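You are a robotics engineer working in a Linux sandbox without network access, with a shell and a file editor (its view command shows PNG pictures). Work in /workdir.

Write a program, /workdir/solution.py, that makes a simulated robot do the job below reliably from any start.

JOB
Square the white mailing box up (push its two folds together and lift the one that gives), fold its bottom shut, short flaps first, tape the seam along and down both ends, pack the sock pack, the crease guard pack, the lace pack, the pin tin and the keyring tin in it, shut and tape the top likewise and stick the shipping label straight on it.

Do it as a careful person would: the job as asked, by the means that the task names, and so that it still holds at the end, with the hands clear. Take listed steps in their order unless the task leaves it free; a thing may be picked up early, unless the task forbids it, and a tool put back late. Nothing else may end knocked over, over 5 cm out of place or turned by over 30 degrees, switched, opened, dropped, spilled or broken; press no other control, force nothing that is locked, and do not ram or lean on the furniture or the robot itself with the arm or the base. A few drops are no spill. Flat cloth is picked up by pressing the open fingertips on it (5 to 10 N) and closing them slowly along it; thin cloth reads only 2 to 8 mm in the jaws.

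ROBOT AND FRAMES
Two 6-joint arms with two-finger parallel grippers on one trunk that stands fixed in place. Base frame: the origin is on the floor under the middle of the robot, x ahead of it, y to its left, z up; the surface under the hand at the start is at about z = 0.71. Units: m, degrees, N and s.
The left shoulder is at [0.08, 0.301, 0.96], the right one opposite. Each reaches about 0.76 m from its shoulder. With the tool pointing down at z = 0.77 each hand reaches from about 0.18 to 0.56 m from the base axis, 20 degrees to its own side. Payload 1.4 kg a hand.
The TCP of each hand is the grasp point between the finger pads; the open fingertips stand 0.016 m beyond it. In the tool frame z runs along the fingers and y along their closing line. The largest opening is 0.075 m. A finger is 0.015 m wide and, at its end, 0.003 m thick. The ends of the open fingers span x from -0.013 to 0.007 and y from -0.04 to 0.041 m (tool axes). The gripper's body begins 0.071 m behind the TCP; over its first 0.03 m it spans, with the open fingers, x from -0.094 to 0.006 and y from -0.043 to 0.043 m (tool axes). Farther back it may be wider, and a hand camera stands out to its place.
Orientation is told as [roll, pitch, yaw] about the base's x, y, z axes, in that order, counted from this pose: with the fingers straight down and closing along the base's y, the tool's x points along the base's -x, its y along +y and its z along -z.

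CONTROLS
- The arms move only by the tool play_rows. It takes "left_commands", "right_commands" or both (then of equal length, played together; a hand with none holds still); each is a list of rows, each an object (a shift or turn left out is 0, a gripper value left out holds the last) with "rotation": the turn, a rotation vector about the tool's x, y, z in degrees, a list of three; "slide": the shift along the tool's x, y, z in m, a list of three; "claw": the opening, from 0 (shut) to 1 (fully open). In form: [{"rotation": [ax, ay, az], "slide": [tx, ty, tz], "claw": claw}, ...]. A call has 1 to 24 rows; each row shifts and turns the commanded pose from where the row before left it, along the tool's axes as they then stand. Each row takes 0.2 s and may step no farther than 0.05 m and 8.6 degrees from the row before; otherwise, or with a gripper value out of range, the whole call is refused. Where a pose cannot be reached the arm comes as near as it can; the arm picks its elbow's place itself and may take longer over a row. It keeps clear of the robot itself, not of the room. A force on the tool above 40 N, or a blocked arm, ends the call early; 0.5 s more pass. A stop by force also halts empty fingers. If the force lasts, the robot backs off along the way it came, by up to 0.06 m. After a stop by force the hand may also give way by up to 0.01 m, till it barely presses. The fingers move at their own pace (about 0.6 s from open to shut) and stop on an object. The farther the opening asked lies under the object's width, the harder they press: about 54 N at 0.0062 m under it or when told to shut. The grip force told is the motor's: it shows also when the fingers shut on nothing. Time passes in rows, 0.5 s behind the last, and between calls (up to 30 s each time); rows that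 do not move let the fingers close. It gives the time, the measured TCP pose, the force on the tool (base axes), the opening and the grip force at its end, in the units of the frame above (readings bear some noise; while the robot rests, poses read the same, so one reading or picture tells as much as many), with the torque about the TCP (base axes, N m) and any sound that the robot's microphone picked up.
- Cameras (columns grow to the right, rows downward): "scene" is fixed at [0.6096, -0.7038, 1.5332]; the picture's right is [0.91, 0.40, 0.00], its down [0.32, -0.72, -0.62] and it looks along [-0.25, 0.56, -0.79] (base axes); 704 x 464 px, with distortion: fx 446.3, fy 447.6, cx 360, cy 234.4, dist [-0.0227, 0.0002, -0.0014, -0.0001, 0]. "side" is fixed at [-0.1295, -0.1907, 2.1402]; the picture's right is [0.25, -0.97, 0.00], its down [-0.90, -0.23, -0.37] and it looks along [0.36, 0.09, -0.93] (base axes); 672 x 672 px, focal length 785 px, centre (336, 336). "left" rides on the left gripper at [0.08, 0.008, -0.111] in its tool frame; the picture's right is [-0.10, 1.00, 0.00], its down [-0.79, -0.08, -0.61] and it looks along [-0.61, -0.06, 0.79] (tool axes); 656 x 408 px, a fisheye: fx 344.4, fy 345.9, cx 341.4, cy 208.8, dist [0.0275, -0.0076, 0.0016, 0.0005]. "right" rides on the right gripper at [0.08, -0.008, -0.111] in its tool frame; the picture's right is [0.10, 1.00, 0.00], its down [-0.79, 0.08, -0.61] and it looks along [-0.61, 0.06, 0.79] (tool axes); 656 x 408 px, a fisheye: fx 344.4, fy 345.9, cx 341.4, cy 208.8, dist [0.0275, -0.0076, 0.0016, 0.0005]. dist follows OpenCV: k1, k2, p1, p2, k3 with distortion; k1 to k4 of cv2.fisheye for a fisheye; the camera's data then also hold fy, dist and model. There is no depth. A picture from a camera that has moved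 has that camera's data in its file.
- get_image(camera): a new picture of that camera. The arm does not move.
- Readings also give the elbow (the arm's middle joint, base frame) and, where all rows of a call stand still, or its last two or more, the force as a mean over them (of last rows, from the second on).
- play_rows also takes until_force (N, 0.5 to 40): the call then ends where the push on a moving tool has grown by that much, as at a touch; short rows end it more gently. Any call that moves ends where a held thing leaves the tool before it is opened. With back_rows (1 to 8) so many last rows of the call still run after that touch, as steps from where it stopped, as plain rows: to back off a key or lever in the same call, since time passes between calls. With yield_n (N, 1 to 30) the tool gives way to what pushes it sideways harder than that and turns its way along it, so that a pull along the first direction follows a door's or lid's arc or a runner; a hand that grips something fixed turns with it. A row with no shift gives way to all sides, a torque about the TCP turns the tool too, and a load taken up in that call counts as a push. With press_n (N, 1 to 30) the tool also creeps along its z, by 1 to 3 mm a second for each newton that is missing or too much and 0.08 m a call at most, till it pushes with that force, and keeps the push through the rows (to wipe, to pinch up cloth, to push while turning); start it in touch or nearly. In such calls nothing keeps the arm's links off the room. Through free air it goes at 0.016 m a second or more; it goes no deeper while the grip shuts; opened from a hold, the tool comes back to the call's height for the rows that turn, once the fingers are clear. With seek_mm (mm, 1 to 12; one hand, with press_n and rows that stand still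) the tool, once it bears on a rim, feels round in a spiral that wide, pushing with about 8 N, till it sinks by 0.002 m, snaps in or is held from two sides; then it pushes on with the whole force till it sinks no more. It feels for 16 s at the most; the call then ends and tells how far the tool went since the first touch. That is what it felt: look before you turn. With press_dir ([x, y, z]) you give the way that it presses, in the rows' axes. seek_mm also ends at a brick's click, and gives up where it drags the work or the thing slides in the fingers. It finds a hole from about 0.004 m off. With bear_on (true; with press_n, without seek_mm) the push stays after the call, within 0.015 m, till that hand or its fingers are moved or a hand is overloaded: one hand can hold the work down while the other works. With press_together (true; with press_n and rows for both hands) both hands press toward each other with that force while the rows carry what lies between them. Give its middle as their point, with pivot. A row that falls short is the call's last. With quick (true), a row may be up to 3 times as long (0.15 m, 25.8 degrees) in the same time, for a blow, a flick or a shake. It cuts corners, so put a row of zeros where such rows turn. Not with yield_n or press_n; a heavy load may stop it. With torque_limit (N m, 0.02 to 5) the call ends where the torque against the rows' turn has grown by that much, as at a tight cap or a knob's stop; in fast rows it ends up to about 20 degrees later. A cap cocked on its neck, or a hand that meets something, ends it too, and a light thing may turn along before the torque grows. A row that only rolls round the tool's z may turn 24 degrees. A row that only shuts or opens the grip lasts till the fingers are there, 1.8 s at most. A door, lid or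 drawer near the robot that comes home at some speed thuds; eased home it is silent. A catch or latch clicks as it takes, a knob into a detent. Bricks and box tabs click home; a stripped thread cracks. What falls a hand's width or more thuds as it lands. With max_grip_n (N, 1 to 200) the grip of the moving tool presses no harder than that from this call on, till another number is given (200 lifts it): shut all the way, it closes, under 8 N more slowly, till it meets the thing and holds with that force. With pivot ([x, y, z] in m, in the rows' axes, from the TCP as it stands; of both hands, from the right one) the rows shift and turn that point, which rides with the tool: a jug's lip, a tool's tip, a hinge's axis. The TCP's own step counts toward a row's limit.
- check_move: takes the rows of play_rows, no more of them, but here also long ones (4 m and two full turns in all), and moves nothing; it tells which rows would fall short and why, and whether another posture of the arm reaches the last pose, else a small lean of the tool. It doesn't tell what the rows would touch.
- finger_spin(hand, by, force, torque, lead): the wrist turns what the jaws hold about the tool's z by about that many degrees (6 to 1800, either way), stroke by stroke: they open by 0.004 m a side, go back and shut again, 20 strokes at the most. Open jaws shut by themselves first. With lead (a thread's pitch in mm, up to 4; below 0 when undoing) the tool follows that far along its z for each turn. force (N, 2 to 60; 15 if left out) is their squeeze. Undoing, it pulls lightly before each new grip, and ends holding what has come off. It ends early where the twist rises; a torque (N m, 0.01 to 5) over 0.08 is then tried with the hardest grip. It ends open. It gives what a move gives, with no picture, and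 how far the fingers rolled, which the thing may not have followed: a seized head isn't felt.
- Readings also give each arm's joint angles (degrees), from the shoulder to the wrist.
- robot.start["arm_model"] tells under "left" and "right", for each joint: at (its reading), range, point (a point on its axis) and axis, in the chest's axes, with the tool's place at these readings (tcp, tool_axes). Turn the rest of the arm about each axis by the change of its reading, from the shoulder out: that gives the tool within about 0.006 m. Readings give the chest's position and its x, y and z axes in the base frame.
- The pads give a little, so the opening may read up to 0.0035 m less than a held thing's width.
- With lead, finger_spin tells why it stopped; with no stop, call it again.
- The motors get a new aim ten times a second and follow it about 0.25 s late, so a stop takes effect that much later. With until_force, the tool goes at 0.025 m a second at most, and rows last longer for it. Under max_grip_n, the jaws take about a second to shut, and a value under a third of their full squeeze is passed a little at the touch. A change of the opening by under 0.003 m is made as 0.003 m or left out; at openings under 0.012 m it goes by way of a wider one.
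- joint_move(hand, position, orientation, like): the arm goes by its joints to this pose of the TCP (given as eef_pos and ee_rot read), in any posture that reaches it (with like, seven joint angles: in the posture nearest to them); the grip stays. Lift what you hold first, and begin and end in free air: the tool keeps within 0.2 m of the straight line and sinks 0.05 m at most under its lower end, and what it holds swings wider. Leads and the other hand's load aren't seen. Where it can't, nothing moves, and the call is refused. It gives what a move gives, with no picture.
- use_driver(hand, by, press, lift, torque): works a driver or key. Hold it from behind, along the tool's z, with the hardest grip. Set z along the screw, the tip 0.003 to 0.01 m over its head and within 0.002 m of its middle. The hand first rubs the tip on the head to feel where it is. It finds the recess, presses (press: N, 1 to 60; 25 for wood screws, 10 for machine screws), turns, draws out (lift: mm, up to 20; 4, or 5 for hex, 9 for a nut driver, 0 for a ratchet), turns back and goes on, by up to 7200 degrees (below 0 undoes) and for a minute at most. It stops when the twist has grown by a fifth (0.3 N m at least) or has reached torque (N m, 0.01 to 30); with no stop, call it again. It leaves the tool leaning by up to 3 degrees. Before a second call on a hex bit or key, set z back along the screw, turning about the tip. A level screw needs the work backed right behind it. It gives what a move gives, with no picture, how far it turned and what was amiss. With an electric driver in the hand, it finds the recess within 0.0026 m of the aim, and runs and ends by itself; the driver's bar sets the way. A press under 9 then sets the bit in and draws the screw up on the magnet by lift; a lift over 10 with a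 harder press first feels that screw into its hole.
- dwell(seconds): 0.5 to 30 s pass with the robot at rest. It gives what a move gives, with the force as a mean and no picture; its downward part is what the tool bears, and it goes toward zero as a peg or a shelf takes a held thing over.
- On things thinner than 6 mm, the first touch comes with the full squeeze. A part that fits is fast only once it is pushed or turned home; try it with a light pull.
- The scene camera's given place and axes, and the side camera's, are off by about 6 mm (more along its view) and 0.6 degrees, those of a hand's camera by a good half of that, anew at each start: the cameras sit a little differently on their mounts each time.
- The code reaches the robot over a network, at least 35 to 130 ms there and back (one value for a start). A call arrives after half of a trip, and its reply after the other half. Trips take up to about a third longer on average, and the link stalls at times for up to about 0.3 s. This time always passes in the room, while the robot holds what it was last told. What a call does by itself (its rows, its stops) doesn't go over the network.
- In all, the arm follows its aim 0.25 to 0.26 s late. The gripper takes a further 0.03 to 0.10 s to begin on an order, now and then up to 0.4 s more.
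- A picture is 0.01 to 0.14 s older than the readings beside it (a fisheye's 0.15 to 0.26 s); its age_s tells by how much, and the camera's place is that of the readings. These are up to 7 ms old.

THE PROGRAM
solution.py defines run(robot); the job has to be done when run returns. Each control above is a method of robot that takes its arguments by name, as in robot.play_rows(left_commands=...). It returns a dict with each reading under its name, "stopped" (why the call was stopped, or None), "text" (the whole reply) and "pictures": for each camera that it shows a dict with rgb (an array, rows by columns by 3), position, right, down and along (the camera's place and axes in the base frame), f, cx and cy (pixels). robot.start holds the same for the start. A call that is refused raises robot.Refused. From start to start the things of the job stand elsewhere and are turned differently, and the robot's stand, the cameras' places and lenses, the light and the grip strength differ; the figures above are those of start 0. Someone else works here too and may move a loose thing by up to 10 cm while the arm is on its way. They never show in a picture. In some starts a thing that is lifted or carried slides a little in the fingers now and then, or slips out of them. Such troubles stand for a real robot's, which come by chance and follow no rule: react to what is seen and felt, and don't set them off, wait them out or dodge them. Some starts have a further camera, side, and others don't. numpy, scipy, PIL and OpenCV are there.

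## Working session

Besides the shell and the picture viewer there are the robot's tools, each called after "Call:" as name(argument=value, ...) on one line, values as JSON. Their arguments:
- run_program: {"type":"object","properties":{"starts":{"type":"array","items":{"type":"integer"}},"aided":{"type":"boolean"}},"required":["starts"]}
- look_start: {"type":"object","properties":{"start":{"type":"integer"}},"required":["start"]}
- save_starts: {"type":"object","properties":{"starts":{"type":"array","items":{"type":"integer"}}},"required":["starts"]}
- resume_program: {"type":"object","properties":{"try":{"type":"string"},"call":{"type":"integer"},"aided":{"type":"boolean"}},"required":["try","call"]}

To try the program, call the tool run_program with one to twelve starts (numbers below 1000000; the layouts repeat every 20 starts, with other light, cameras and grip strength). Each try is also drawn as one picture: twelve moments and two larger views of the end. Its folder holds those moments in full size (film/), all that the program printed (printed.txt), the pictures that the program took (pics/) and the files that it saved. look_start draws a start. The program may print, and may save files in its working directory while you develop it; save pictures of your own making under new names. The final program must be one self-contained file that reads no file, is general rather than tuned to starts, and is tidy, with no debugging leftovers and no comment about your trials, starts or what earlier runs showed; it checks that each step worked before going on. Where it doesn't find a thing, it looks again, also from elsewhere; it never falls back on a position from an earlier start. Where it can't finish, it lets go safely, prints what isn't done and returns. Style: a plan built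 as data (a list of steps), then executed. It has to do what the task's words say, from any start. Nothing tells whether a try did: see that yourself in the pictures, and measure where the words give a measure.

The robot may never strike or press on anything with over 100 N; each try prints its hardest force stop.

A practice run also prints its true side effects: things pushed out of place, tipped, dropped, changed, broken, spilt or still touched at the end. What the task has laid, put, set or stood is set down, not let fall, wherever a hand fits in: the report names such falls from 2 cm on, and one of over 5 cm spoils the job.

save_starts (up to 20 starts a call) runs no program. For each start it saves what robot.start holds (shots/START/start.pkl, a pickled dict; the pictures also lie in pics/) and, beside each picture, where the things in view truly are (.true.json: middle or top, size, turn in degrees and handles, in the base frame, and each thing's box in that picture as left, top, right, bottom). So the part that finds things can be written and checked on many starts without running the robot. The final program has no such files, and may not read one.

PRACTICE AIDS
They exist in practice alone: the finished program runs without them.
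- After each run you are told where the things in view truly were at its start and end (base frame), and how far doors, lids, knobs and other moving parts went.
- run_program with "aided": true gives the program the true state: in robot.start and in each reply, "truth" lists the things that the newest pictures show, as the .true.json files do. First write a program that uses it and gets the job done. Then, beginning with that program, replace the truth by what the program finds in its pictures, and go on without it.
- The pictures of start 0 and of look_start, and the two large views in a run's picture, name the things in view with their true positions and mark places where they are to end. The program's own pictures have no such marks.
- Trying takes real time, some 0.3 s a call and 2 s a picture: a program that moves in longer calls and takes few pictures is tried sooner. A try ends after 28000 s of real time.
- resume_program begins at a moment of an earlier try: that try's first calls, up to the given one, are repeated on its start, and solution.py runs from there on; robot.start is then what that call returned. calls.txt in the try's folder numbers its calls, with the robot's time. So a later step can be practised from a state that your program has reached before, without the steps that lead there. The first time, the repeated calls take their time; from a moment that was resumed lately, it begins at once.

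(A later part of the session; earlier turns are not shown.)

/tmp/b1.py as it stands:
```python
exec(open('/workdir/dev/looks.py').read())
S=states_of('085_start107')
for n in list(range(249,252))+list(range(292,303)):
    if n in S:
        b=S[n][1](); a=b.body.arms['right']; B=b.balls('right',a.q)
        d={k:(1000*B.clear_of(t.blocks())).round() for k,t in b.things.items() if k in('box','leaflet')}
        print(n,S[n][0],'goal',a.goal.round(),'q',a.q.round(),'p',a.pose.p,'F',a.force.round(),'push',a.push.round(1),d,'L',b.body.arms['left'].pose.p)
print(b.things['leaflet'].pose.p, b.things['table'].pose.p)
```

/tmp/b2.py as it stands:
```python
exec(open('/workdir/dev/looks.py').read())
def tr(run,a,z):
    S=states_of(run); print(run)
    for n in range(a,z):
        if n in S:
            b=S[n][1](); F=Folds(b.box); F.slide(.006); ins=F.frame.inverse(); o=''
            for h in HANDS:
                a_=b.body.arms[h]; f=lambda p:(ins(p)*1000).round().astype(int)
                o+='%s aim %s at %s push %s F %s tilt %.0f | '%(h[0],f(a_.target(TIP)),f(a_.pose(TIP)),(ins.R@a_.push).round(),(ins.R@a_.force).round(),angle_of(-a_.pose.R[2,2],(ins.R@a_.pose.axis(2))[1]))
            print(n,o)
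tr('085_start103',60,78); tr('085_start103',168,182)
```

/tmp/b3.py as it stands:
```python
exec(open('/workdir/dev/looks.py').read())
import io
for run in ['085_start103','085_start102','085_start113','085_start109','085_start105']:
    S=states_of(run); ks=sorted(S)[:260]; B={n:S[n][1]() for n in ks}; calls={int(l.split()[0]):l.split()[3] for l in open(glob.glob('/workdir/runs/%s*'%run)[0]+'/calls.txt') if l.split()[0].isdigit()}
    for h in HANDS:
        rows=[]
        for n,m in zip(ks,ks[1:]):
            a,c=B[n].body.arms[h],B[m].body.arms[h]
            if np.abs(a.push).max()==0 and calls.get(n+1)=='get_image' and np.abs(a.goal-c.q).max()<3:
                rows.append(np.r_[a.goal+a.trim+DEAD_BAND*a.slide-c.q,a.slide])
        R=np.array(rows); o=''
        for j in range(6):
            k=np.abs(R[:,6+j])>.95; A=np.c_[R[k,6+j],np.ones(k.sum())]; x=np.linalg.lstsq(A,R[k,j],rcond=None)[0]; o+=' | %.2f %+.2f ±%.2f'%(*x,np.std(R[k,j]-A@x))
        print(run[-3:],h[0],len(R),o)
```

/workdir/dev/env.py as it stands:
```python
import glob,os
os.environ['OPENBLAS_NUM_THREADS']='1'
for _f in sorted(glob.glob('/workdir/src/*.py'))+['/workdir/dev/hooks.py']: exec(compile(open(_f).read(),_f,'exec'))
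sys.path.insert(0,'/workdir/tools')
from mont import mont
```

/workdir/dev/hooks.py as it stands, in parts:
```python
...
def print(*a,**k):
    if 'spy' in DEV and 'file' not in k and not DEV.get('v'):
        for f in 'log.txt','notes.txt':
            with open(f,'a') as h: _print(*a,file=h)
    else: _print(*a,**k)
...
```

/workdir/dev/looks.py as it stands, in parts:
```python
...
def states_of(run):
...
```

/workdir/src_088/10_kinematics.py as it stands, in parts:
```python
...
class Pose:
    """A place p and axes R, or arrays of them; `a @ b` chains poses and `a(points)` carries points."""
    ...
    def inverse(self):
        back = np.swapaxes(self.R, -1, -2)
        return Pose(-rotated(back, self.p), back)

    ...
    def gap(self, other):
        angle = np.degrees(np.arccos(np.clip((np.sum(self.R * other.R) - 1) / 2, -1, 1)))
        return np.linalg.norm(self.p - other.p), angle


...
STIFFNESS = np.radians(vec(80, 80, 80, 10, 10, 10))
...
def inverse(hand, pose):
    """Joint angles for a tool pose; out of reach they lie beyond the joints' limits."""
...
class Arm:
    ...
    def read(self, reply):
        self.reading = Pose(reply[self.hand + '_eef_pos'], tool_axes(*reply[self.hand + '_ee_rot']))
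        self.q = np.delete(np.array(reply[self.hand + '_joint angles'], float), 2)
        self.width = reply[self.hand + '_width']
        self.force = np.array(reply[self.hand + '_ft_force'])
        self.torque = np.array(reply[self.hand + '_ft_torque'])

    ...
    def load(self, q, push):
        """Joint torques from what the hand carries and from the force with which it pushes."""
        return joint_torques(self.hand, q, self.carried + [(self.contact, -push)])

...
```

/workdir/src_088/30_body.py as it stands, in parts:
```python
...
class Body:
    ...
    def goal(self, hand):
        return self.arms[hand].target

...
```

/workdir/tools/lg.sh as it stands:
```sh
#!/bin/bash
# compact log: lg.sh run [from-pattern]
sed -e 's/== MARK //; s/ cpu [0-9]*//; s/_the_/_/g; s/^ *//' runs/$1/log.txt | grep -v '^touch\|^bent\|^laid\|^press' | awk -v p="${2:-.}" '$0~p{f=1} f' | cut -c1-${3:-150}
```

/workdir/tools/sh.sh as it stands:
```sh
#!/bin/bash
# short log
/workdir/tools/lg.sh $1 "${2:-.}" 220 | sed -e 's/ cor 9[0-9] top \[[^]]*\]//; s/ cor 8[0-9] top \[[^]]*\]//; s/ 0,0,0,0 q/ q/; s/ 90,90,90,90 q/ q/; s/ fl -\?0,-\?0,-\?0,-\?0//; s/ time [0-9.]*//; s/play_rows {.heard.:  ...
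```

```bash
cd /workdir; cat src/70_pack.py src/75_label.py
```

```text
# ---------------------------------------------------------------- packing

class Goods(NamedTuple):
    """A thing to pack, and its place on the floor of the box or on the thing under it."""
    colour: str
    size: tuple
    round: bool
    place: tuple
    under: str = None


# Two rows, as long as the hand fits in only lengthwise, and far enough right for the left flap to bend into the box.
GOODS = {'sock pack': Goods('blue', (0.115, 0.052, 0.038), False, (-0.012, -0.04)),
         'crease guard pack': Goods('green', (0.1, 0.05, 0.034), False, (-0.016, 0.022)),
         'lace pack': Goods('red', (0.085, 0.042, 0.026), False, (-0.002, 0.006), 'sock pack'),
         'pin tin': Goods('yellow', (0.05, 0.05, 0.026), True, (0.026, 0.002), 'crease guard pack'),
         'keyring tin': Goods('pale', (0.054, 0.054, 0.022), True, (-0.03, 0.002), 'crease guard pack')}
FLOOR = CARD - HEIGHT / 2
PACK_FORCE = 14


class Item(Thing):
    """One of the goods as it lies: z is up and x along its longer side."""

    def __init__(self, goods, on_its_side=False):
        self.goods, self.size, self.round = goods, np.array(goods.size)[[0, 2, 1] if on_its_side else [0, 1, 2]], goods.round
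        length, width, height = self.size
        parts = disc(width / 2, height) if goods.round else [Block(Pose(), self.size)]
        lines = [pieces(*ring(width / 2, z)) for z in (-height / 2, height / 2)] if goods.round else [parts[0].edges()]
        super().__init__(parts, lines, 0 if goods.round else 90, **{goods.colour: (ring(0.4 * width, 0) if goods.round else patch(length, width)) + height / 2 * Z})

    def guesses(self):
        """A pack may lie flat or on its side, and any of the goods on the ground or on another."""
        under = self.pose.p[2] - self.size[2] / 2
        levels = [under] + [level for level in (TABLE + 0.004, TABLE + 0.04) if abs(level - under) > 0.008]
        items = [self] if self.round else [self, Item(self.goods, self.size[1] == self.goods.size[1])]
        return [item.at(Pose((*self.pose.p[:2], level + item.size[2] / 2), self.pose.R)) for level in levels for item in items]

    def likelihood(self, blocks):
        """It neither floats nor lies inside another thing."""
        under, inside = distances(blocks, self.pose(times(vec(-0.5, 0) * self.size[2], Z))) if blocks else (0, 1)
        return 1 if under < 0.01 and inside > 0 else 0.4

    def paint(self):
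        halo = ring(0.5, 0) / (1 if self.round else 2 * np.abs(ring(0.5, 0)).max(axis=1, keepdims=True))
        return super().paint() + [(*self.spots, self.pose(halo * (self.size + 0.02) - self.size / 2 * Z), -1)]

    def balls(self):
        radius = self.size[1:].max() / 2
        return np.column_stack([times(np.linspace(-1, 1, 3) * (self.size[0] / 2 - radius), X), np.full(3, radius)])


def plan_packing(bench, name, spot):
    """The left hand's grasp in a thing's axes, the thing's pose once it is grasped, and the hand's poses down to a spot in the box.

    The hand reaches a far pack only at a slant; the shutting fingers then tip it on its edge. A tin may dip as it is laid."""
    item, box, arm = bench.things[name], bench.box, bench.body.arms['left']
    length, width, height = item.size
    blocks, walls = bench.obstacles(name), box.blocks(0.08)
    goods = [block for other in GOODS if other != name for block in bench.things[other].blocks()]
    beside = [block for block in goods if box.pose.inverse()(block.pose.p)[2] > spot[2]]
    rises = vec(0.215 - spot[2] + FLOOR, 0.12, 0.05, 0)

    def on_edge(angle):
        return height / 2 * cos(angle) + width / 2 * np.abs(sin(angle))

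    def plan(rows):
        spin, pitch, slant, along, flip, skew, lean, shift, aside, reach = rows.T[..., None]
        spin = spin if item.round else 180 * (np.abs(spin) > 90)
        slant = np.sign(slant) * np.maximum(np.abs(slant) - 10, 0)
        slant, dip = (0 * slant, slant) if item.round else (slant, 0 * slant)
        depth = np.minimum(0.022 + 0.02 * np.abs(sin(slant)), height - 0.003 - 0.01 * np.abs(sin(pitch)) - 0.012 * np.abs(sin(slant)))
        grasp = Pose(R=rz(spin)) @ tip_at(triple(along * (length - width), 0, height / 2 - depth), tool_axes(0, pitch))
        held = item.pose @ Pose(triple(0, 0, on_edge(slant) - height / 2), rx(slant))
        axes = rx(-lean) @ rz(skew + 180 * (flip > 0)) @ ry(dip) @ rz(-spin)
        laid = box.pose @ Pose(spot + triple(shift, aside, on_edge(np.hypot(lean, dip)) + rises), axes) @ grasp
        outward = cross(unit((box.pose.p - shoulder('left')) * (1, 1, 0)), Z)
        tilts = turn(times(reach * vec(1, 0.3, 0, 0), outward).reshape(-1, 3)).reshape(laid.R.shape[:1] + (4, 3, 3))
        return grasp, held, Pose(laid.p, tilts @ laid.R)

    def score(rows):
        grasp, held, laid = plan(rows)
        taking, laying = arm.roughly((held @ grasp).shifted(times(vec(0.07, 0), Z))), arm.roughly(laid)
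        hand, inside = bench.balls('left', taking, opening(item)), bench.balls('left', laying, width + 0.004)
        thing = Balls((laid[:, 3:] @ grasp.inverse())(item.balls()[:, :3])[:, None], np.full(3, width / 2))
        margins = [joint_margin(taking) / 10, hand.without_tips().clear_of(blocks) / 0.012, hand.clear_of(goods) / 0.008,
                   hand.clear_of(ROBOT_BLOCKS) / 0.012 - 0.9,
                   joint_margin(laying) / 10, inside.without_tips().clear_of(walls) / 0.009, inside.clear_of(ROBOT_BLOCKS) / 0.012 - 0.9,
                   inside.clear_of(goods) / 0.006 + 0.5, thing.clear_of(beside) / 0.006]
        cost = np.abs(rows) @ vec(0, 0.008, 0.015, 0.3, 0, 0.02, 0.008 if spot[2] == FLOOR else 0.02, 25, 25, 0.003)
        return np.minimum(np.concatenate(margins, axis=1).min(axis=1), 1.2) - cost

    high = vec(180, 25, 38, 0.3, 1, 5, 22, 0.008, 0.01, 35)
    best, margin = search(score, np.r_[-high[:-1], 0], high, count=1200, rounds=9)
    note('packing', name, (best * (1, 1, 1, 1, 1, 1, 1, 1000, 1000, 1)).round(1), margin) #DEV
    if margin < -1.5:
        raise Failed(f'no way to take the {name} and lay it in the box')
    grasp, held, laid = plan(best[None])
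    return grasp[0, 0], held[0, 0], laid[0]


def opening(item):
    return min(item.size[1] + 0.025, 0.075)


def spot_for(bench, name):
    """Where the middle of a thing's underside is to be, in the axes of the box."""
    goods = GOODS[name]
    if goods.under is None:
        return vec(*goods.place, FLOOR)
    under = bench.things[goods.under]
    return bench.box.pose.inverse()(under.pose.p) + (*goods.place, under.size[2] / 2)


def take_item(bench, name, grasp, held):
    body, item, taken = bench.body, bench.things[name], held @ grasp
    bench.travel({'left': taken.shifted(0.06 * Z)}, claw=opening(item))
    confirm(bench, name)
    body.move({'left': taken.shifted(0.03 * Z)})
    body.settle(['left'])
    body.move({'left': taken}, step=0.01)
    body.grip(['left'], 0, PACK_FORCE)
    bench.things[name] = item.at(held)
    bench.load('left', Load(name, grasp, item.size[1], item.balls(), contact=grasp(TIP)))
    bench.keep_hold('left')
    body.must(body.move({'left': taken.shifted(0.07 * Z)}, step=0.015))
    bench.keep_hold('left')


def set_item_down(bench, path, lying):
    """Lower the thing in the left hand along poses, let go of it, and rise the same way."""
    body, load = bench.body, bench.loads['left']
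    for pose in path[1:-1]:
        body.must(body.move({'left': pose}, step=0.018))
    body.settle(['left'])
    body.move({'left': path[-1]}, step=0.008, rest=1)
    note('laid', body.arms['left'].width, body.arms['left'].miss * 1000) #DEV
    body.grip(['left'], load.width + 0.01)
    bench.load('left', None)
    bench.things[load.name] = bench.things[load.name].at(lying)
    for pose in path[-2::-1]:
        body.move({'left': pose}, step=0.02)


def put_item_back(bench):
    load = bench.loads['left']
    lying = bench.things[load.name].pose
    path = [(lying @ load.grip).shifted(rise * Z) for rise in (0.07, 0.02, 0)]
    bench.travel({'left': path[0]})
    set_item_down(bench, path, lying)


def pack(name, bench):
    spot, box = spot_for(bench, name), bench.box
    grasp, held, laid = plan_packing(bench, name, spot)
    bench.retire(['right'])
    take_item(bench, name, grasp, held)
    bench.travel({'left': laid[0]})
    bench.body.settle(['left'], 0.003)
    confirm(bench, 'box')
    bench.keep_hold('left')
    lying, height = laid[3] @ grasp.inverse(), bench.things[name].size[2]
    set_item_down(bench, list(laid), Pose((*lying((0, 0, -height / 2))[:2], box.pose(spot)[2] + height / 2), rz(heading(lying.axis(0)))))


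def is_packed(name, bench):
    return not bench.holder(name) and np.all(np.abs(bench.box.pose.inverse()(bench.things[name].pose.p)) < vec(LENGTH, WIDTH, HEIGHT) / 2)


# ---------------------------------------------------------------- the label

# The feeder's axes are those of the label on it: x points away from the end that hangs over.
LABEL_LENGTH, LABEL_WIDTH, LABEL_BITE, LABEL_DROOP, LABEL_SLOPE = 0.114, 0.076, 0.013, 6.0, 32.0
FEEDER_BODY = block_between((-0.023, -0.059, -0.075), (0.083, 0.059, -0.002))
FEEDER_SHAPE = Thing([FEEDER_BODY], [FEEDER_BODY.edges(), outline(LABEL_LENGTH, LABEL_WIDTH)], 60, pale=patch(LABEL_LENGTH, LABEL_WIDTH, 6))
LABEL_PLACE = Pose((0, -0.045, DECK))
LABEL_BALLS = np.array([(x, y, z, 0.02) for x, z in ((0.0, 0), (0.045, -0.01)) for y in (-0.022, 0.022)])


def label_axes(slope):
    return axes_from(vec(cos(slope), 0, -sin(slope)), Y)


def take_label(bench):
    """Pinch the end that hangs over the feeder and peel the label off."""
    find(bench, FEEDER)
    body, label, arm, blocks = bench.body, bench.things[FEEDER].pose, bench.body.arms['right'], bench.obstacles(FEEDER)
    pinch = (LABEL_BITE - LABEL_LENGTH / 2) * X

    def room(slope):
        q = arm.roughly(label @ tip_at(pinch, label_axes(slope)) @ Pose([0 * Z, -0.035 * Z]))
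        return min(joint_margin(q).min() / 8, bench.balls('right', q, 0.04).clear_of(blocks).min() / 0.012, 1) - slope / 200

    grip = label @ tip_at(pinch, label_axes(max(range(40, 66, 5), key=room)))
    bench.travel({'right': grip @ Pose(-0.035 * Z)}, claw=0.036)
    confirm(bench, FEEDER)
    body.settle(['right'])
    body.move({'right': grip}, step=0.008)
    body.settle(['right'])
    body.grip(['right'], 0)
    body.move({'right': grip.shifted(0.11 * Z)}, step=0.008, rest=2)
    bench.load('right', Load('label', tip_at(pinch, label_axes(0)), 0.001, LABEL_BALLS, contact=pinch))


def label_hanging(place, angle):
    """The hand that holds the label at this angle to the box, with the free end in its place."""
    free = LABEL_LENGTH - LABEL_BITE - 0.001
    return place @ tip_at(triple(LABEL_LENGTH / 2 - free * cos(angle), 0, free * sin(angle)), label_axes(LABEL_SLOPE))


def dab(body, spots, width):
    """Press on one spot after another. Wiping would drag the box along."""
    heights, forces = np.tile([0.007, 0.007, 0, 0, 0, 0], len(spots)), np.tile([0, 0, 3, 7, 7, 3], len(spots))
    poses = [spots[k // 6].shifted(height * Z) for k, height in enumerate(heights)]
    body.move({'left': poses[0].shifted(0.005 * Z)}, claw=width, rest=1)
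    body.follow({'left': poses}, {'left': times(-forces, Z)})


def stick_label(bench):
    """Set the free end down first, lower the rest, hold it with the left hand while the right one leaves, and press it on."""
    body, place = bench.body, bench.box.pose @ LABEL_PLACE
    along, start = place.axis(0), LABEL_SLOPE + LABEL_DROOP
    pressing = partial(touching, place(times(np.linspace(0.045, -0.047, 7), X)), -Z)
    spots = list(pressing(bench.posture('left', pressing, [bench.box], leaning(along, 5, along), (25, 0, 0), 0.056, bench.idle('right'), -7 * Z)))
    first = label_hanging(place, start)
    bench.travel({'right': first.shifted(0.05 * Z), 'left': spots[0].shifted(0.06 * Z + 0.04 * along)}, claw={'left': 0.05, 'right': 0})
    confirm(bench, 'box')
    body.move({'right': first.shifted(0.012 * Z)}, step=0.01)
    body.settle(['right'])
    body.move({'right': first}, step=0.003, rest=1)
    body.follow({'right': label_hanging(place, np.linspace(start, 7, 12))}, rest=2)
    body.move({'left': spots[0].shifted(0.012 * Z)}, step=0.02)
    body.move({'left': spots[0]}, step=0.006)
    body.move({'left': spots[0]}, {'left': -7 * Z}, rest=1)
    body.grip(['right'], 0.012)
    bench.load('right', None)
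    body.move({'right': body.goal('right').shifted(-0.04 * along + 0.005 * Z)}, step=0.005, rest=1)
    body.move({'right': body.goal('right').shifted(-0.08 * along + 0.06 * Z)})
    body.withdraw({'left': 0.012 * Z})
    for width, way in (0.056, spots), (0.02, spots[::-1]):
        dab(body, way, width)
        body.withdraw({'left': 0.012 * Z})
    body.withdraw({'left': 0.04 * Z})
```

```bash
cd /workdir; sed -n 95,200p src/10_kinematics.py; cat dev/t33.py; cat dev/b1.py
```

```text
    return Rotation.from_matrix(R).as_rotvec(degrees=True)


class Pose:
    """A place p and axes R, or arrays of them; `a @ b` chains poses and `a(points)` carries points."""

    def __init__(self, p=(0, 0, 0), R=np.eye(3)):
        self.p, self.R = np.array(p, float), R

    def __matmul__(self, other):
        return Pose(self(other.p), self.R @ other.R)

    def __call__(self, points):
        return rotated(self.R, points) + self.p

    def __getitem__(self, index):
        shape = np.broadcast_shapes(self.p.shape[:-1], self.R.shape[:-2])
        return Pose(np.broadcast_to(self.p, shape + (3,))[index], np.broadcast_to(self.R, shape + (3, 3))[index])

    def axis(self, k):
        return self.R[..., k]

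    def inverse(self):
        back = np.swapaxes(self.R, -1, -2)
        return Pose(-rotated(back, self.p), back)

    def shifted(self, by):
        return Pose(self.p + by, self.R)

    def turned(self, R, about):
        return Pose(about + rotated(R, self.p - about), R @ self.R)

    def toward(self, other, share):
        return Pose(self.p + share * (other.p - self.p), self.R @ turn(share * turn_vector(self.R.T @ other.R)))

    def gap(self, other):
        angle = np.degrees(np.arccos(np.clip((np.sum(self.R * other.R) - 1) / 2, -1, 1)))
        return np.linalg.norm(self.p - other.p), angle


def stacked(poses):
    return Pose([pose.p for pose in poses], np.array([pose.R for pose in poses]))


def tool_axes(roll=0.0, pitch=0.0, yaw=0.0):
    return rz(yaw) @ ry(pitch) @ rx(roll) @ np.diag([-1.0, 1.0, -1.0])


def axes_from(z, x):
    """Axes with the given z, and with x on the side of the given x."""
    z = unit(np.asarray(z, float))
    y = unit(cross(z, np.asarray(x, float)))
    return triple(cross(y, z), y, z)


# ---------------------------------------------------------------- the arms

JOINT_LOW = vec(-148, -88, 28, -87, 3, -117)
JOINT_HIGH = vec(173, 118, 174, 87, 177, 117)
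JOINT_PACE = vec(5, 4, 4, 7, 7, 7)
JOINT_LAG = vec(0, 0, 0, 1.2, 1.2, 1.2)
STIFFNESS = np.radians(vec(80, 80, 80, 10, 10, 10))
DEAD_BAND = vec(0.3, 0.92, 0.8, 0.62, 0.7, 0.55)
MOST_TRIM = vec(2, 2, 2, 6, 6, 6)
FLEX = vec(0.03, 0.05, 0.03, 0.47, 0.7, 0.5)
BACKLASH = vec(0.16, 0.05, 0.02, 0.02, 0.08, 0.05)
TIP = vec(-0.003, 0, 0.016)
FLANGE_TO_TCP = vec(0.1663, 0, -0.044)
FLANGE_TO_TOOL = np.array([[0, 0, 1.0], [0, 1, 0], [-1, 0, 0]])


def shoulder(hand):
    return vec(0.06, 0.3 * SIDE[hand], 0.96)


def chain(hand, q):
    """The tool's pose, and a point on each joint's axis and that axis."""
    s = SIDE[hand]
    q = np.moveaxis(q, -1, 0)
    base = rz(-s * q[0])
    upper = base @ ry(q[1])
    fore = base @ ry(q[1] + q[2] - 90)
    wrist = base @ ry(q[1] + q[2] + q[3] - 90)
    neck = wrist @ rz(s * (q[4] - 90))
    flange = neck @ rx(-s * q[5])
    links = shoulder(hand), 0.02 * base[..., 0], 0.264 * upper[..., 2], fore @ vec(0.245, 0, 0.06), 0.074 * wrist[..., 0], 0 * Z
    points = np.cumsum(np.swapaxes(triple(*links), -1, -2), axis=-2)
    axes = triple(-s * Z, base[..., 1], base[..., 1], base[..., 1], s * wrist[..., 2], -s * neck[..., 0])
    return Pose(points[..., 5, :] + flange @ FLANGE_TO_TCP, flange @ FLANGE_TO_TOOL), points, np.swapaxes(axes, -1, -2)


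def forward(hand, q):
    return chain(hand, q)[0]


def inverse(hand, pose):
    """Joint angles for a tool pose; out of reach they lie beyond the joints' limits."""
    s = SIDE[hand]
    flange = pose.R @ FLANGE_TO_TOOL.T
    centre = pose.p - flange @ FLANGE_TO_TCP - shoulder(hand)
    yaw = heading(centre)
    M = rz(-yaw) @ flange
    swing = np.degrees(np.arcsin(np.clip(M[..., 1, 0], -1, 1)))
    pitch = wrap(angle_of(M[..., 0, 0], -M[..., 2, 0]) - 60) + 60
    out = np.hypot(centre[..., 0], centre[..., 1]) - 0.02 - 0.074 * cos(pitch)
    up = centre[..., 2] + 0.074 * sin(pitch)
exec(open('/workdir/dev/sim.py').read())
for k in map(int,sys.argv[1:]):
    dry_job(layout(k)); print(k,' || '.join(o.strip()[:110] for o in OUT if o.startswith(('NO','STOP')) or 'apart' in o),flush=True)
pickle.dump(CUR['views'],open('/tmp/v_%s.pkl'%sys.argv[1],'wb'))
exec(open('/workdir/dev/looks.py').read())
S=states_of(sys.argv[1])
for c in map(int,sys.argv[2:]):
    print('---',c)
    for n in range(c-1,c+3):
        if n not in S: continue
        b=S[n][1](); 
        for h in HANDS:
            a=b.body.arms[h]; B=b.balls(h,a.q); d=distances(b.obstacles(),B.centres)-B.radii; k=d.argmin()
            if h=='right' or n==c: print(n,h[0],'goal',a.goal.round(),'q',a.q.round(),'F',a.force.round(),'tcp',a.pose.p.round(3),'clear %.0f ball %d'%(d[k]*1000,k),B.centres[k].round(2),'apart %.0f'%(1000*B.apart_from(b.balls(OTHER[h]))),b.loads[h] and b.loads[h].name)
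```

```bash
cd /workdir; grep -n "blocked\|force\|MARK.*gun" runs/088_start172/notes.txt runs/088_start172/printed.txt | cut -c1-220 | head -30; grep "^[0-9]* meet" runs/088_start167/notes.txt runs/088_start177/notes.txt | cut -c1-150 | head -24
```

```text
runs/088_start172/notes.txt:169:== MARK take_the_tape_gun_in_the_left_hand#0 call 266 time 463.9 cpu 69
runs/088_start172/notes.txt:177:  !! 277 482.0 play_rows {'stopped in row 8 (right hand)': 'the force on the tool passed its limit at 40 N (the readings are from after the stop); the commanded pose is now the measured on
runs/088_start172/notes.txt:178:take the tape gun in the left hand: a move was cut short (stopped in row 8 (right hand): the force on the tool passed its limit at 40 N (the readings are from after the stop); the commande
runs/088_start172/notes.txt:179:== MARK take_the_tape_gun_in_the_left_hand#1 call 286 time 492.2 cpu 71
runs/088_start172/notes.txt:217:== MARK take_the_tape_gun_in_the_right_hand#0 call 345 time 613.3 cpu 81
runs/088_start172/notes.txt:268:== MARK put_the_tape_gun_back#0 call 457 time 831.5 cpu 102
runs/088_start172/notes.txt:279:  !! 502 934.6 play_rows {'stopped in row 1 (right hand)': 'the force on the tool passed its limit at 40 N (the readings are from after the stop); the commanded pose is now the measured on
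runs/088_start167/notes.txt:257 meet [  0.524   0.141   1.151 -68.408   7.684  90.054] 0.766
runs/088_start167/notes.txt:264 meet [  0.455  -0.039   1.095 -92.758   7.708  90.111] 0.8322
runs/088_start167/notes.txt:329 meet [  0.469  -0.059   1.177 -96.846   9.091  89.752] 0.771
runs/088_start167/notes.txt:340 meet [  0.494   0.077   1.122 -71.064   8.958  89.709] 0.8138
runs/088_start167/notes.txt:364 meet [  0.321   0.1     1.088 -38.526 -60.     86.866] 0.7751
runs/088_start167/notes.txt:390 meet [  0.325   0.101   1.078 -42.497 -57.988  91.186] 0.8047
runs/088_start167/notes.txt:412 meet [  0.381   0.15    0.97  112.117  55.696  99.535] 0.5072
runs/088_start167/notes.txt:474 meet [  0.433   0.15    0.966 115.471  55.041 105.83 ] 0.5004
runs/088_start167/notes.txt:494 meet [  0.351   0.064   1.035  26.712 -21.423  52.177] 0.7384
runs/088_start167/notes.txt:952 meet [  0.53    0.141   1.144 -64.417   8.32   90.109] 0.7688
runs/088_start167/notes.txt:1064 meet [  0.547   0.089   1.055 -80.117   8.931  90.117] 0.8297
runs/088_start167/notes.txt:1087 meet [  0.449   0.15    1.017 -45.47  -49.916  89.145] 0.8528
runs/088_start167/notes.txt:1111 meet [  0.305   0.15    0.93  124.932  51.87  112.193] 0.5845
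runs/088_start177/notes.txt:204 meet [  0.542   0.134   1.187 -70.046   4.317  90.136] 0.7561
runs/088_start177/notes.txt:267 meet [  0.477  -0.073   1.045 -95.038   3.222  89.798] 0.8106
runs/088_start177/notes.txt:284 meet [  0.394   0.056   1.129  -2.451 -60.     58.187] 0.684
runs/088_start177/notes.txt:300 meet [  0.458   0.15    1.005 103.96   41.128  90.348] 0.3524
runs/088_start177/notes.txt:365 meet [  0.327   0.15    0.977 110.377  39.122  95.084] 0.2401
runs/088_start177/notes.txt:384 meet [  0.405   0.013   1.129  14.177 -60.     58.467] 0.6888
runs/088_start177/notes.txt:733 meet [  0.506   0.082   1.172 -70.266   5.667  90.074] 0.7591
runs/088_start177/notes.txt:790 meet [  0.55    0.1     1.099 -71.529   3.602  89.897] 0.7995
runs/088_start177/notes.txt:810 meet [  0.349   0.12    0.988  -7.783 -48.527  88.461] 0.8475
runs/088_start177/notes.txt:828 meet [  0.301   0.15    0.932 119.445  45.444 106.793] 0.4585
runs/088_start177/notes.txt:888 meet [  0.451   0.142   0.98  100.892  55.633  90.516] 0.4652
```

```bash
cd /workdir; tools/sh.sh 088_start167 "take_the_tape_gun" | cut -c1-200 | sed -n 1,60p; cat dev/b2.py | head -30; cat dev/looks.py
```

```text
exec(open('/workdir/dev/looks.py').read())
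S=states_of(sys.argv[1]); rows=[]
prev=None
for n in sorted(S):
    b=S[n][1]()
    if prev is not None and n==prev[0]+1:
        for h in HANDS:
            aim=prev[1].body.arms[h].aim; a=b.body.arms[h]; d,ang=aim.gap(a.reading); qa=inverse(h,aim[None] if 0 else Pose(aim.p[None],aim.R[None]))[0]
            rows.append((n-1,h,d*1000,ang,np.linalg.norm(prev[1].body.arms[h].push),(qa-a.q).round(1),a.force.round(),prev[1].body.arms[h].trim.round(1)))
    prev=n,b
flag=list(map(int,sys.argv[2:]))
for r in rows:
    if r[0] in flag and r[1]=='right' or r[0]+1 in flag and r[1]=='right': print('*' if r[0] in flag else ' ',r[0],r[1],'%.0f mm %.1f deg push %.0f'%r[2:5],*r[5:])
free=[r for r in rows if r[4]<.1 and r[0] not in flag]; free.sort(key=lambda r:-r[2])
print('largest free'); 
for r in free[:8]: print(r[0],r[1],'%.0f mm %.1f deg push %.0f'%r[2:5],*r[5:])
print('pct',np.percentile([r[2] for r in free],[50,90,99]))
exec(open('/workdir/dev/env.py').read())
def renew(n,t):
    if n=='box':
        if not hasattr(t,'bare'): t.bare=np.zeros(len(SEAM),bool)
        return t
    if n in GOODS: return Item(GOODS[n],abs(t.size[1]-GOODS[n].size[1])>1e-4).at(t.pose)
    if n in BOARDS: return board(*2*t.parts[0].half[:2]).at(t.pose)
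    return {GUN:GUN_SHAPE,FEEDER:FEEDER_SHAPE,'leaflet':LEAFLET_SHAPE,'table':TABLE_SHAPE}[n].at(t.pose)
def bench_of(L):
    body=Body.__new__(Body); body.arms=L['arms']; b=Bench(body); b.things=dict(L['things']); b.loads=dict(L['loads']); return b
def read_looks(run):
    d=glob.glob('/workdir/runs/%s*'%run)[0]; files=[f for f in sorted(glob.glob(d+'/pics/*.png'),key=lambda f:int(os.path.basename(f).split('_')[0])) if not os.path.basename(f).startswith('000_')]; out=[]
    with open(d+'/looks.log','rb') as h:
        while True:
            try: L=_U(h).load()
            except EOFError: break
            vs=[]
            for m in L['views']:
                v=View.__new__(View); v.__dict__.update(m); v.focal,v.centre,v.dist=map(np.float32,(v.focal,v.centre,v.dist)); v.file=files[v.index]; assert v.name in v.file,(v.name,v.file); vs.append(v)
            L['views']=vs; out.append(L); L['things']={n:renew(n,t) for n,t in L['things'].items()}
            if L['kind']=='survey': L['true']={n:renew(n,t) for n,t in L['true'].items() if t}
            elif L['kind'] in('find','confirm','wide') and L['true']: L['true']=renew(L['name'],L['true'])
    return out
def pics(L):
    for v in L['views']:
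        v.rgb=cv2.cvtColor(cv2.imread(v.file),cv2.COLOR_BGR2RGB); v.free=np.ones(v.rgb.shape[:2],np.float32)
        if v.name in HANDS: v.mask_gripper(L['arms'][v.name].mount,v.state[v.name][1])
    return L['views']
def states_of(run):
    import io
    d=glob.glob('/workdir/runs/%s*'%run)[0]; times={round(float(l.split()[1]),1) for l in open(d+'/calls.txt') if l.split()[0].isdigit()}; best=None
    def records(f,keep):
        rec=[]
        with open(f,'rb') as h:
            while True:
                try: r=pickle.load(h); rec.append(r if keep else r[:3])
                except Exception: break
        return rec
    for f in sorted(glob.glob('/workdir/state/*.log'))[::-1][:int(os.environ.get("LOGS",14))]:
        rec=records(f,0); sc=sum(round(r[1],1) in times for r in rec)-3*sum(round(r[1],1) not in times for r in rec)
        if best is None or sc>best[0]: best=(sc,f)
    return {r[2]:(r[1],(lambda b:lambda:_U(io.BytesIO(b)).load()[1]['bench'])(r[3])) for r in records(best[1],1)}
def tape_trace(S,a,z):
    for n in range(a,z+1):
        if n in S:
            b=S[n][1](); arm=b.body.arms['left']; r=b.body.arms['right']; ins=b.box.pose.inverse(); f=lambda p:((ins(p)-DECK*Z)*1000).round().astype(int)
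            g=(ins@arm.pose@TAPING_GRIP.inverse()); lead=angle_of(-g.R[2,0],-g.R[0,0])
            print(n,'aim',f(arm.target(arm.contact)),'at',f(arm.pose(arm.contact)),'lead %.0f'%lead,'push',(ins.R@arm.push).round(1),'F',(ins.R@arm.force).round(),'w%.1f'%(arm.width*1000),'R',(ins.R@r.miss*1000).round().astype(int),b.body.heard[:22] if b.body.heard!='None' else '')
def sights_of(L,scene=False):
    b=bench_of(L); out=[]
    for v in pics(L):
        if v.name in HANDS or scene: out.append(Sight(v,[b.balls(h,*v.state[h]) for h in HANDS]))
    return b,out
RUNS=sorted(os.path.basename(os.path.dirname(f)) for f in glob.glob('/workdir/runs/*/looks.log'))
def err(t,true,period=180):
    d=(t.pose.p-true.pose.p)*1000; return '%4.0f %4.0f %3.0f %5.1f'%(*d,0 if getattr(t,'round',0) else wrap(heading(t.pose.axis(0))-heading(true.pose.axis(0)),period))
```

```bash
cd /workdir; grep -n "blocked" runs/088_start167/notes.txt runs/088_start167/log.txt runs/088_start163/log.txt | cut -c1-200 | head -20; ls runs/088_start167; cat tools/lg.sh; cat dev/b3.py
```

```text
runs/088_start167/notes.txt:175:  !! 258 477.4 play_rows {'stopped in row 24 (right hand)': 'the arm was blocked; the commanded pose is now the measured one'} stopped in row 24 (right hand): the arm w
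runs/088_start167/notes.txt:176:take the tape gun in the left hand: a move was cut short (stopped in row 24 (right hand): the arm was blocked; the commanded pose is now the measured one)
runs/088_start167/notes.txt:218:  !! 334 620.7 play_rows {'stopped in row 20 (right hand)': 'the arm was blocked; the commanded pose is now the measured one'} stopped in row 20 (right hand): the arm w
runs/088_start167/notes.txt:219:take the tape gun in the right hand: a move was cut short (stopped in row 20 (right hand): the arm was blocked; the commanded pose is now the measured one)
runs/088_start167/notes.txt:540:  !! 956 1718.1 play_rows {'stopped in row 3 (right hand)': 'the arm was blocked; the commanded pose is now the measured one'} stopped in row 3 (right hand): the arm wa
runs/088_start167/notes.txt:618:  !! 1089 1970.4 play_rows {'stopped in row 2 (right hand)': 'the arm was blocked; the commanded pose is now the measured one'} stopped in row 2 (right hand): the arm w
runs/088_start167/log.txt:28:  !! 258 477.4 play_rows {'stopped in row 24 (right hand)': 'the arm was blocked; the commanded pose is now the measured one'} stopped in row 24 (right hand): the arm was 
runs/088_start167/log.txt:29:take the tape gun in the left hand: a move was cut short (stopped in row 24 (right hand): the arm was blocked; the commanded pose is now the measured one)
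runs/088_start167/log.txt:38:  !! 334 620.7 play_rows {'stopped in row 20 (right hand)': 'the arm was blocked; the commanded pose is now the measured one'} stopped in row 20 (right hand): the arm was 
runs/088_start167/log.txt:39:take the tape gun in the right hand: a move was cut short (stopped in row 20 (right hand): the arm was blocked; the commanded pose is now the measured one)
runs/088_start167/log.txt:99:  !! 956 1718.1 play_rows {'stopped in row 3 (right hand)': 'the arm was blocked; the commanded pose is now the measured one'} stopped in row 3 (right hand): the arm was b
runs/088_start167/log.txt:115:  !! 1089 1970.4 play_rows {'stopped in row 2 (right hand)': 'the arm was blocked; the commanded pose is now the measured one'} stopped in row 2 (right hand): the arm was
calls.txt
film
film.png
log.txt
looks.log
notes.txt
pics
printed.txt
solution.py
#!/bin/bash
# compact log: lg.sh run [from-pattern]
sed -e 's/== MARK //; s/ cpu [0-9]*//; s/_the_/_/g; s/^ *//' runs/$1/log.txt | grep -v '^touch\|^bent\|^laid\|^press' | awk -v p="${2:-.}" '$0~p{f=1} f' | cut -c1-${3:-150}
exec(open('/workdir/dev/looks.py').read())
for r in sys.argv[1:]:
    S=states_of(r); o=[]
    for l in open('/workdir/runs/%s/notes.txt'%r):
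        w=l.split()
        if len(w)>1 and w[1]=='meet':
            c=int(w[0]); g=[]
            for n in range(c+2,c+14):
                if n not in S or n+1 not in S: continue
                b,b2=S[n][1](),S[n+1][1]()
                for h in HANDS:
                    a=b.body.arms[h]
                    if b.loads[h] and np.abs(a.goal-b2.body.arms[h].q).max()<3:
                        g.append((*a.aim.gap(b2.body.arms[h].reading),np.linalg.norm(joint_torques(h,a.goal,a.carried)/STIFFNESS),b.gun_hold))
            for hold in sorted({x[3] for x in g}):
                m=max(x for x in g if x[3]==hold); o.append('%d:%.0f/%.0f(%.1f)'%(hold,m[0]*1000,m[1],m[2]))
    print(r[-3:],*o,flush=True)
```

```bash
cd /workdir; cat > dev/b4.py <<'EOF'
exec(open('/workdir/dev/looks.py').read())
S=states_of(sys.argv[1])
for c in map(int,sys.argv[2:]):
    print('---',c)
    for n in range(c-4,c+2):
        if n not in S or n+1 not in S: continue
        b,b2=S[n][1](),S[n+1][1](); h='right'; a,a2=b.body.arms[h],b2.body.arms[h]
        d,ang=a.aim.gap(a2.reading); qa=inverse(h,Pose(a.aim.p[None],a.aim.R[None]))[0]
        print(n,'t',S[n][0],'goal',a.goal.round(),'cmd-q',(qa-a2.q).round(1),'droop',(a.load(a.goal,a.push)/STIFFNESS).round(1),'trim',a.trim.round(1),'gap %.0f %.0f'%(d*1000,ang),b.gun_hold)
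EOF
python3 dev/b4.py 088_start167 258 334 956 1089; sed -n '255,260p;331,336p;953,958p;1086,1090p' runs/088_start167/calls.txt; sed -n 200,285p src/10_kinematics.py | grep -n "def load" -A14
```

```text
--- 258
254 t 463.9 goal [-23.  65.  63.  58.  95. -26.] cmd-q [-0.1  0.8  1.6 -2.9  0.5  0. ] droop [0. 0. 0. 0. 0. 0.] trim [ 0.  -0.6  0.3 -0.   0.   0.1] gap 14 1 None
255 t 465.6 goal [-23.  65.  63.  58.  95. -26.] cmd-q [ 0.1  1.   1.3 -2.4  0.   0.1] droop [0. 0. 0. 0. 0. 0.] trim [ 0.  -0.6  0.3 -0.   0.   0.1] gap 13 0 None
256 t 467.8 goal [-23.  56.  57.  72.  95. -26.] cmd-q [ 0.1 -3.3 -1.1  0.6 -0.4  0.3] droop [0.  1.5 0.8 0.2 0.5 0. ] trim [ 0.  -0.6  0.3 -0.   0.   0.1] gap 30 4 1
257 t 470.5 goal [-23.  56.  57.  72.  95. -26.] cmd-q [ 0.1 -3.3 -0.8  0.1 -0.4  0.3] droop [0.  1.5 0.8 0.2 0.5 0. ] trim [ 0.  -0.6  0.3 -0.   0.   0.1] gap 28 4 1
258 t 477.4 goal [ 54.  38.  75. -31. 110.  95.] cmd-q [ 27.   -8.5   3.6 -30.2   1.7  23.8] droop [0.  1.9 1.4 4.7 0.3 1.1] trim [0. 0. 0. 0. 0. 0.] gap 374 54 1
259 t 478.4 goal [ 54.  38.  75. -31. 110.  95.] cmd-q [ 27.   -8.6   3.6 -31.4   1.8  23.8] droop [0.  1.9 1.4 4.7 0.3 1.1] trim [0. 0. 0. 0. 0. 0.] gap 377 55 1
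--- 334
330 t 612.3 goal [-33.  -3. 104.  71.  86. -50.] cmd-q [-0.3 -0.9  1.1  0.2  0.7 -0.1] droop [0. 0. 0. 0. 0. 0.] trim [0. 0. 0. 0. 0. 0.] gap 7 1 0
331 t 613.3 goal [-33.  -3. 104.  71.  86. -50.] cmd-q [-0.3 -0.9  1.1  0.2  0.7 -0.1] droop [0. 0. 0. 0. 0. 0.] trim [0. 0. 0. 0. 0. 0.] gap 7 1 0
332 t 614.4 goal [-33.  -3. 104.  71.  86. -50.] cmd-q [-0.3 -0.9  1.1  0.1  0.7 -0.1] droop [0. 0. 0. 0. 0. 0.] trim [0. 0. 0. 0. 0. 0.] gap 7 1 0
333 t 615.6 goal [-33.  -3. 104.  71.  86. -50.] cmd-q [-0.3 -0.9  1.   0.1  0.7 -0.1] droop [0. 0. 0. 0. 0. 0.] trim [0. 0. 0. 0. 0. 0.] gap 6 1 0
334 t 620.7 goal [ 12. -26.  97.  22.  47. -95.] cmd-q [ 1.1  0.  -1.7 -1.1 -0.  -0.8] droop [0. 0. 0. 0. 0. 0.] trim [0. 0. 0. 0. 0. 0.] gap 19 4 0
335 t 621.7 goal [ 12. -26.  97.  22.  47. -95.] cmd-q [ 1.   0.  -1.7 -1.1 -0.1 -0.8] droop [0. 0. 0. 0. 0. 0.] trim [0. 0. 0. 0. 0. 0.] gap 19 4 0
--- 956
952 t 1702.9 goal [-24.  57.  55.  73.  95. -24.] cmd-q [-0.3 -3.8 -0.8  0.3 -0.1  0.1] droop [0.  1.5 0.8 0.3 0.5 0. ] trim [-0.1 -1.1  0.3 -0.1  0.   0. ] gap 32 4 1
953 t 1711.2 goal [ 53.  37.  77. -33. 105.  96.] cmd-q [ 44.8   0.5   9.5 -37.8 -12.4  34.4] droop [0.  1.9 1.4 4.9 0.3 1.1] trim [0. 0. 0. 0. 0. 0.] gap 549 76 1
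954 t 1715.5 goal [ 53.  37.  77. -33. 105.  96.] cmd-q [ 0.1 -1.8 -0.6 -6.4 -0.3 -1. ] droop [0.  1.9 1.4 4.9 0.3 1.1] trim [0. 0. 0. 0. 0. 0.] gap 53 9 1
955 t 1716.5 goal [ 53.  37.  77. -33. 105.  96.] cmd-q [ 0.1 -1.8 -0.6 -6.4 -0.2 -1. ] droop [0.  1.9 1.4 4.9 0.3 1.1] trim [0. 0. 0. 0. 0. 0.] gap 53 9 1
956 t 1718.1 goal [ 53.  37.  77. -33. 105.  96.] cmd-q [-0.5 -3.8 -0.8 -8.3  0.7 -2.5] droop [0.  1.9 1.4 4.9 0.3 1.1] trim [-0.  -0.2  0.  -0.7  0.2 -0.1] gap 86 13 1
957 t 1719.2 goal [ 53.  37.  77. -33. 105.  96.] cmd-q [ -0.5  -3.9  -0.9 -10.3   0.7  -2.7] droop [0.  1.9 1.4 4.9 0.3 1.1] trim [-0.  -0.2  0.  -0.7  0.2 -0.1] gap 96 15 1
--- 1089
1085 t 1957.8 goal [ 51.  43.  88. -50. 119.  96.] cmd-q [-0.3 -1.4 -2.1 -5.8 -0.2 -1.5] droop [0.  1.8 1.2 4.3 0.4 1.1] trim [-0.   0.  -0.5 -0.5 -0.1 -0.1] gap 55 9 1
1086 t 1965.5 goal [ 51.  43.  88. -50. 119.  96.] cmd-q [-0.2 -1.4 -2.1 -5.8 -0.2 -1.5] droop [0.  1.8 1.2 4.3 0.4 1.1] trim [-0.   0.  -0.5 -0.5 -0.1 -0.1] gap 55 9 1
1087 t 1966.2 goal [ 51.  43.  88. -50. 119.  96.] cmd-q [-0.2 -1.4 -2.1 -5.8 -0.2 -1.5] droop [0.  1.8 1.2 4.3 0.4 1.1] trim [-0.   0.  -0.5 -0.5 -0.1 -0.1] gap 55 9 1
1088 t 1968.9 goal [ 52.  36. 110. -54.  90.  39.] cmd-q [ 0.2 -4.2 -0.2 -6.7 -0.8 -1.9] droop [ 0.   1.7  1.3  5.5 -0.   0.4] trim [0. 0. 0. 0. 0. 0.] gap 71 11 1
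1089 t 1970.4 goal [ 52.  36. 110. -54.  90.  39.] cmd-q [ 0.2 -4.4 -0.6 -9.  -0.7 -1.4] droop [ 0.   1.7  1.3  5.5 -0.   0.4] trim [0. 0. 0. 0. 0. 0.] gap 85 14 1
1090 t 1971.4 goal [ 52.  36. 110. -54.  90.  39.] cmd-q [  0.3  -4.4  -0.7 -10.4  -0.7  -1.4] droop [ 0.   1.7  1.3  5.5 -0.   0.4] trim [0. 0. 0. 0. 0. 0.] gap 92 16 1
255 465.6 s play_rows
256 467.8 s play_rows
257 470.5 s play_rows
258 477.4 s play_rows
259 478.4 s dwell
260 479.2 s joint_move
331 613.3 s play_rows
332 614.4 s play_rows
333 615.6 s play_rows
334 620.7 s play_rows
335 621.7 s dwell
336 622.5 s joint_move
953 1711.2 s play_rows
954 1715.5 s play_rows
955 1716.5 s play_rows
956 1718.1 s play_rows
957 1719.2 s dwell
958 1719.9 s joint_move
1086 1965.5 s play_rows
1087 1966.2 s play_rows
1088 1968.9 s play_rows
1089 1970.4 s play_rows
1090 1971.4 s dwell
57:    def load(self, q, push):
58-        """Joint torques from what the hand carries and from the force with which it pushes."""
59-        return joint_torques(self.hand, q, self.carried + [(self.contact, -push)])
60-
61-    def sag(self, q, push):
62-        return FLEX * (own_weight_torques(self.hand, q) + self.load(q, push))
63-
64-    def link_angles(self):
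65-        return self.q + self.sag(self.q, self.push) - BACKLASH * self.slide
66-
67-    @property
68-    def pose(self):
69-        return self.base @ forward(self.hand, self.link_angles() + self.offsets)
70-
71-    @property
```

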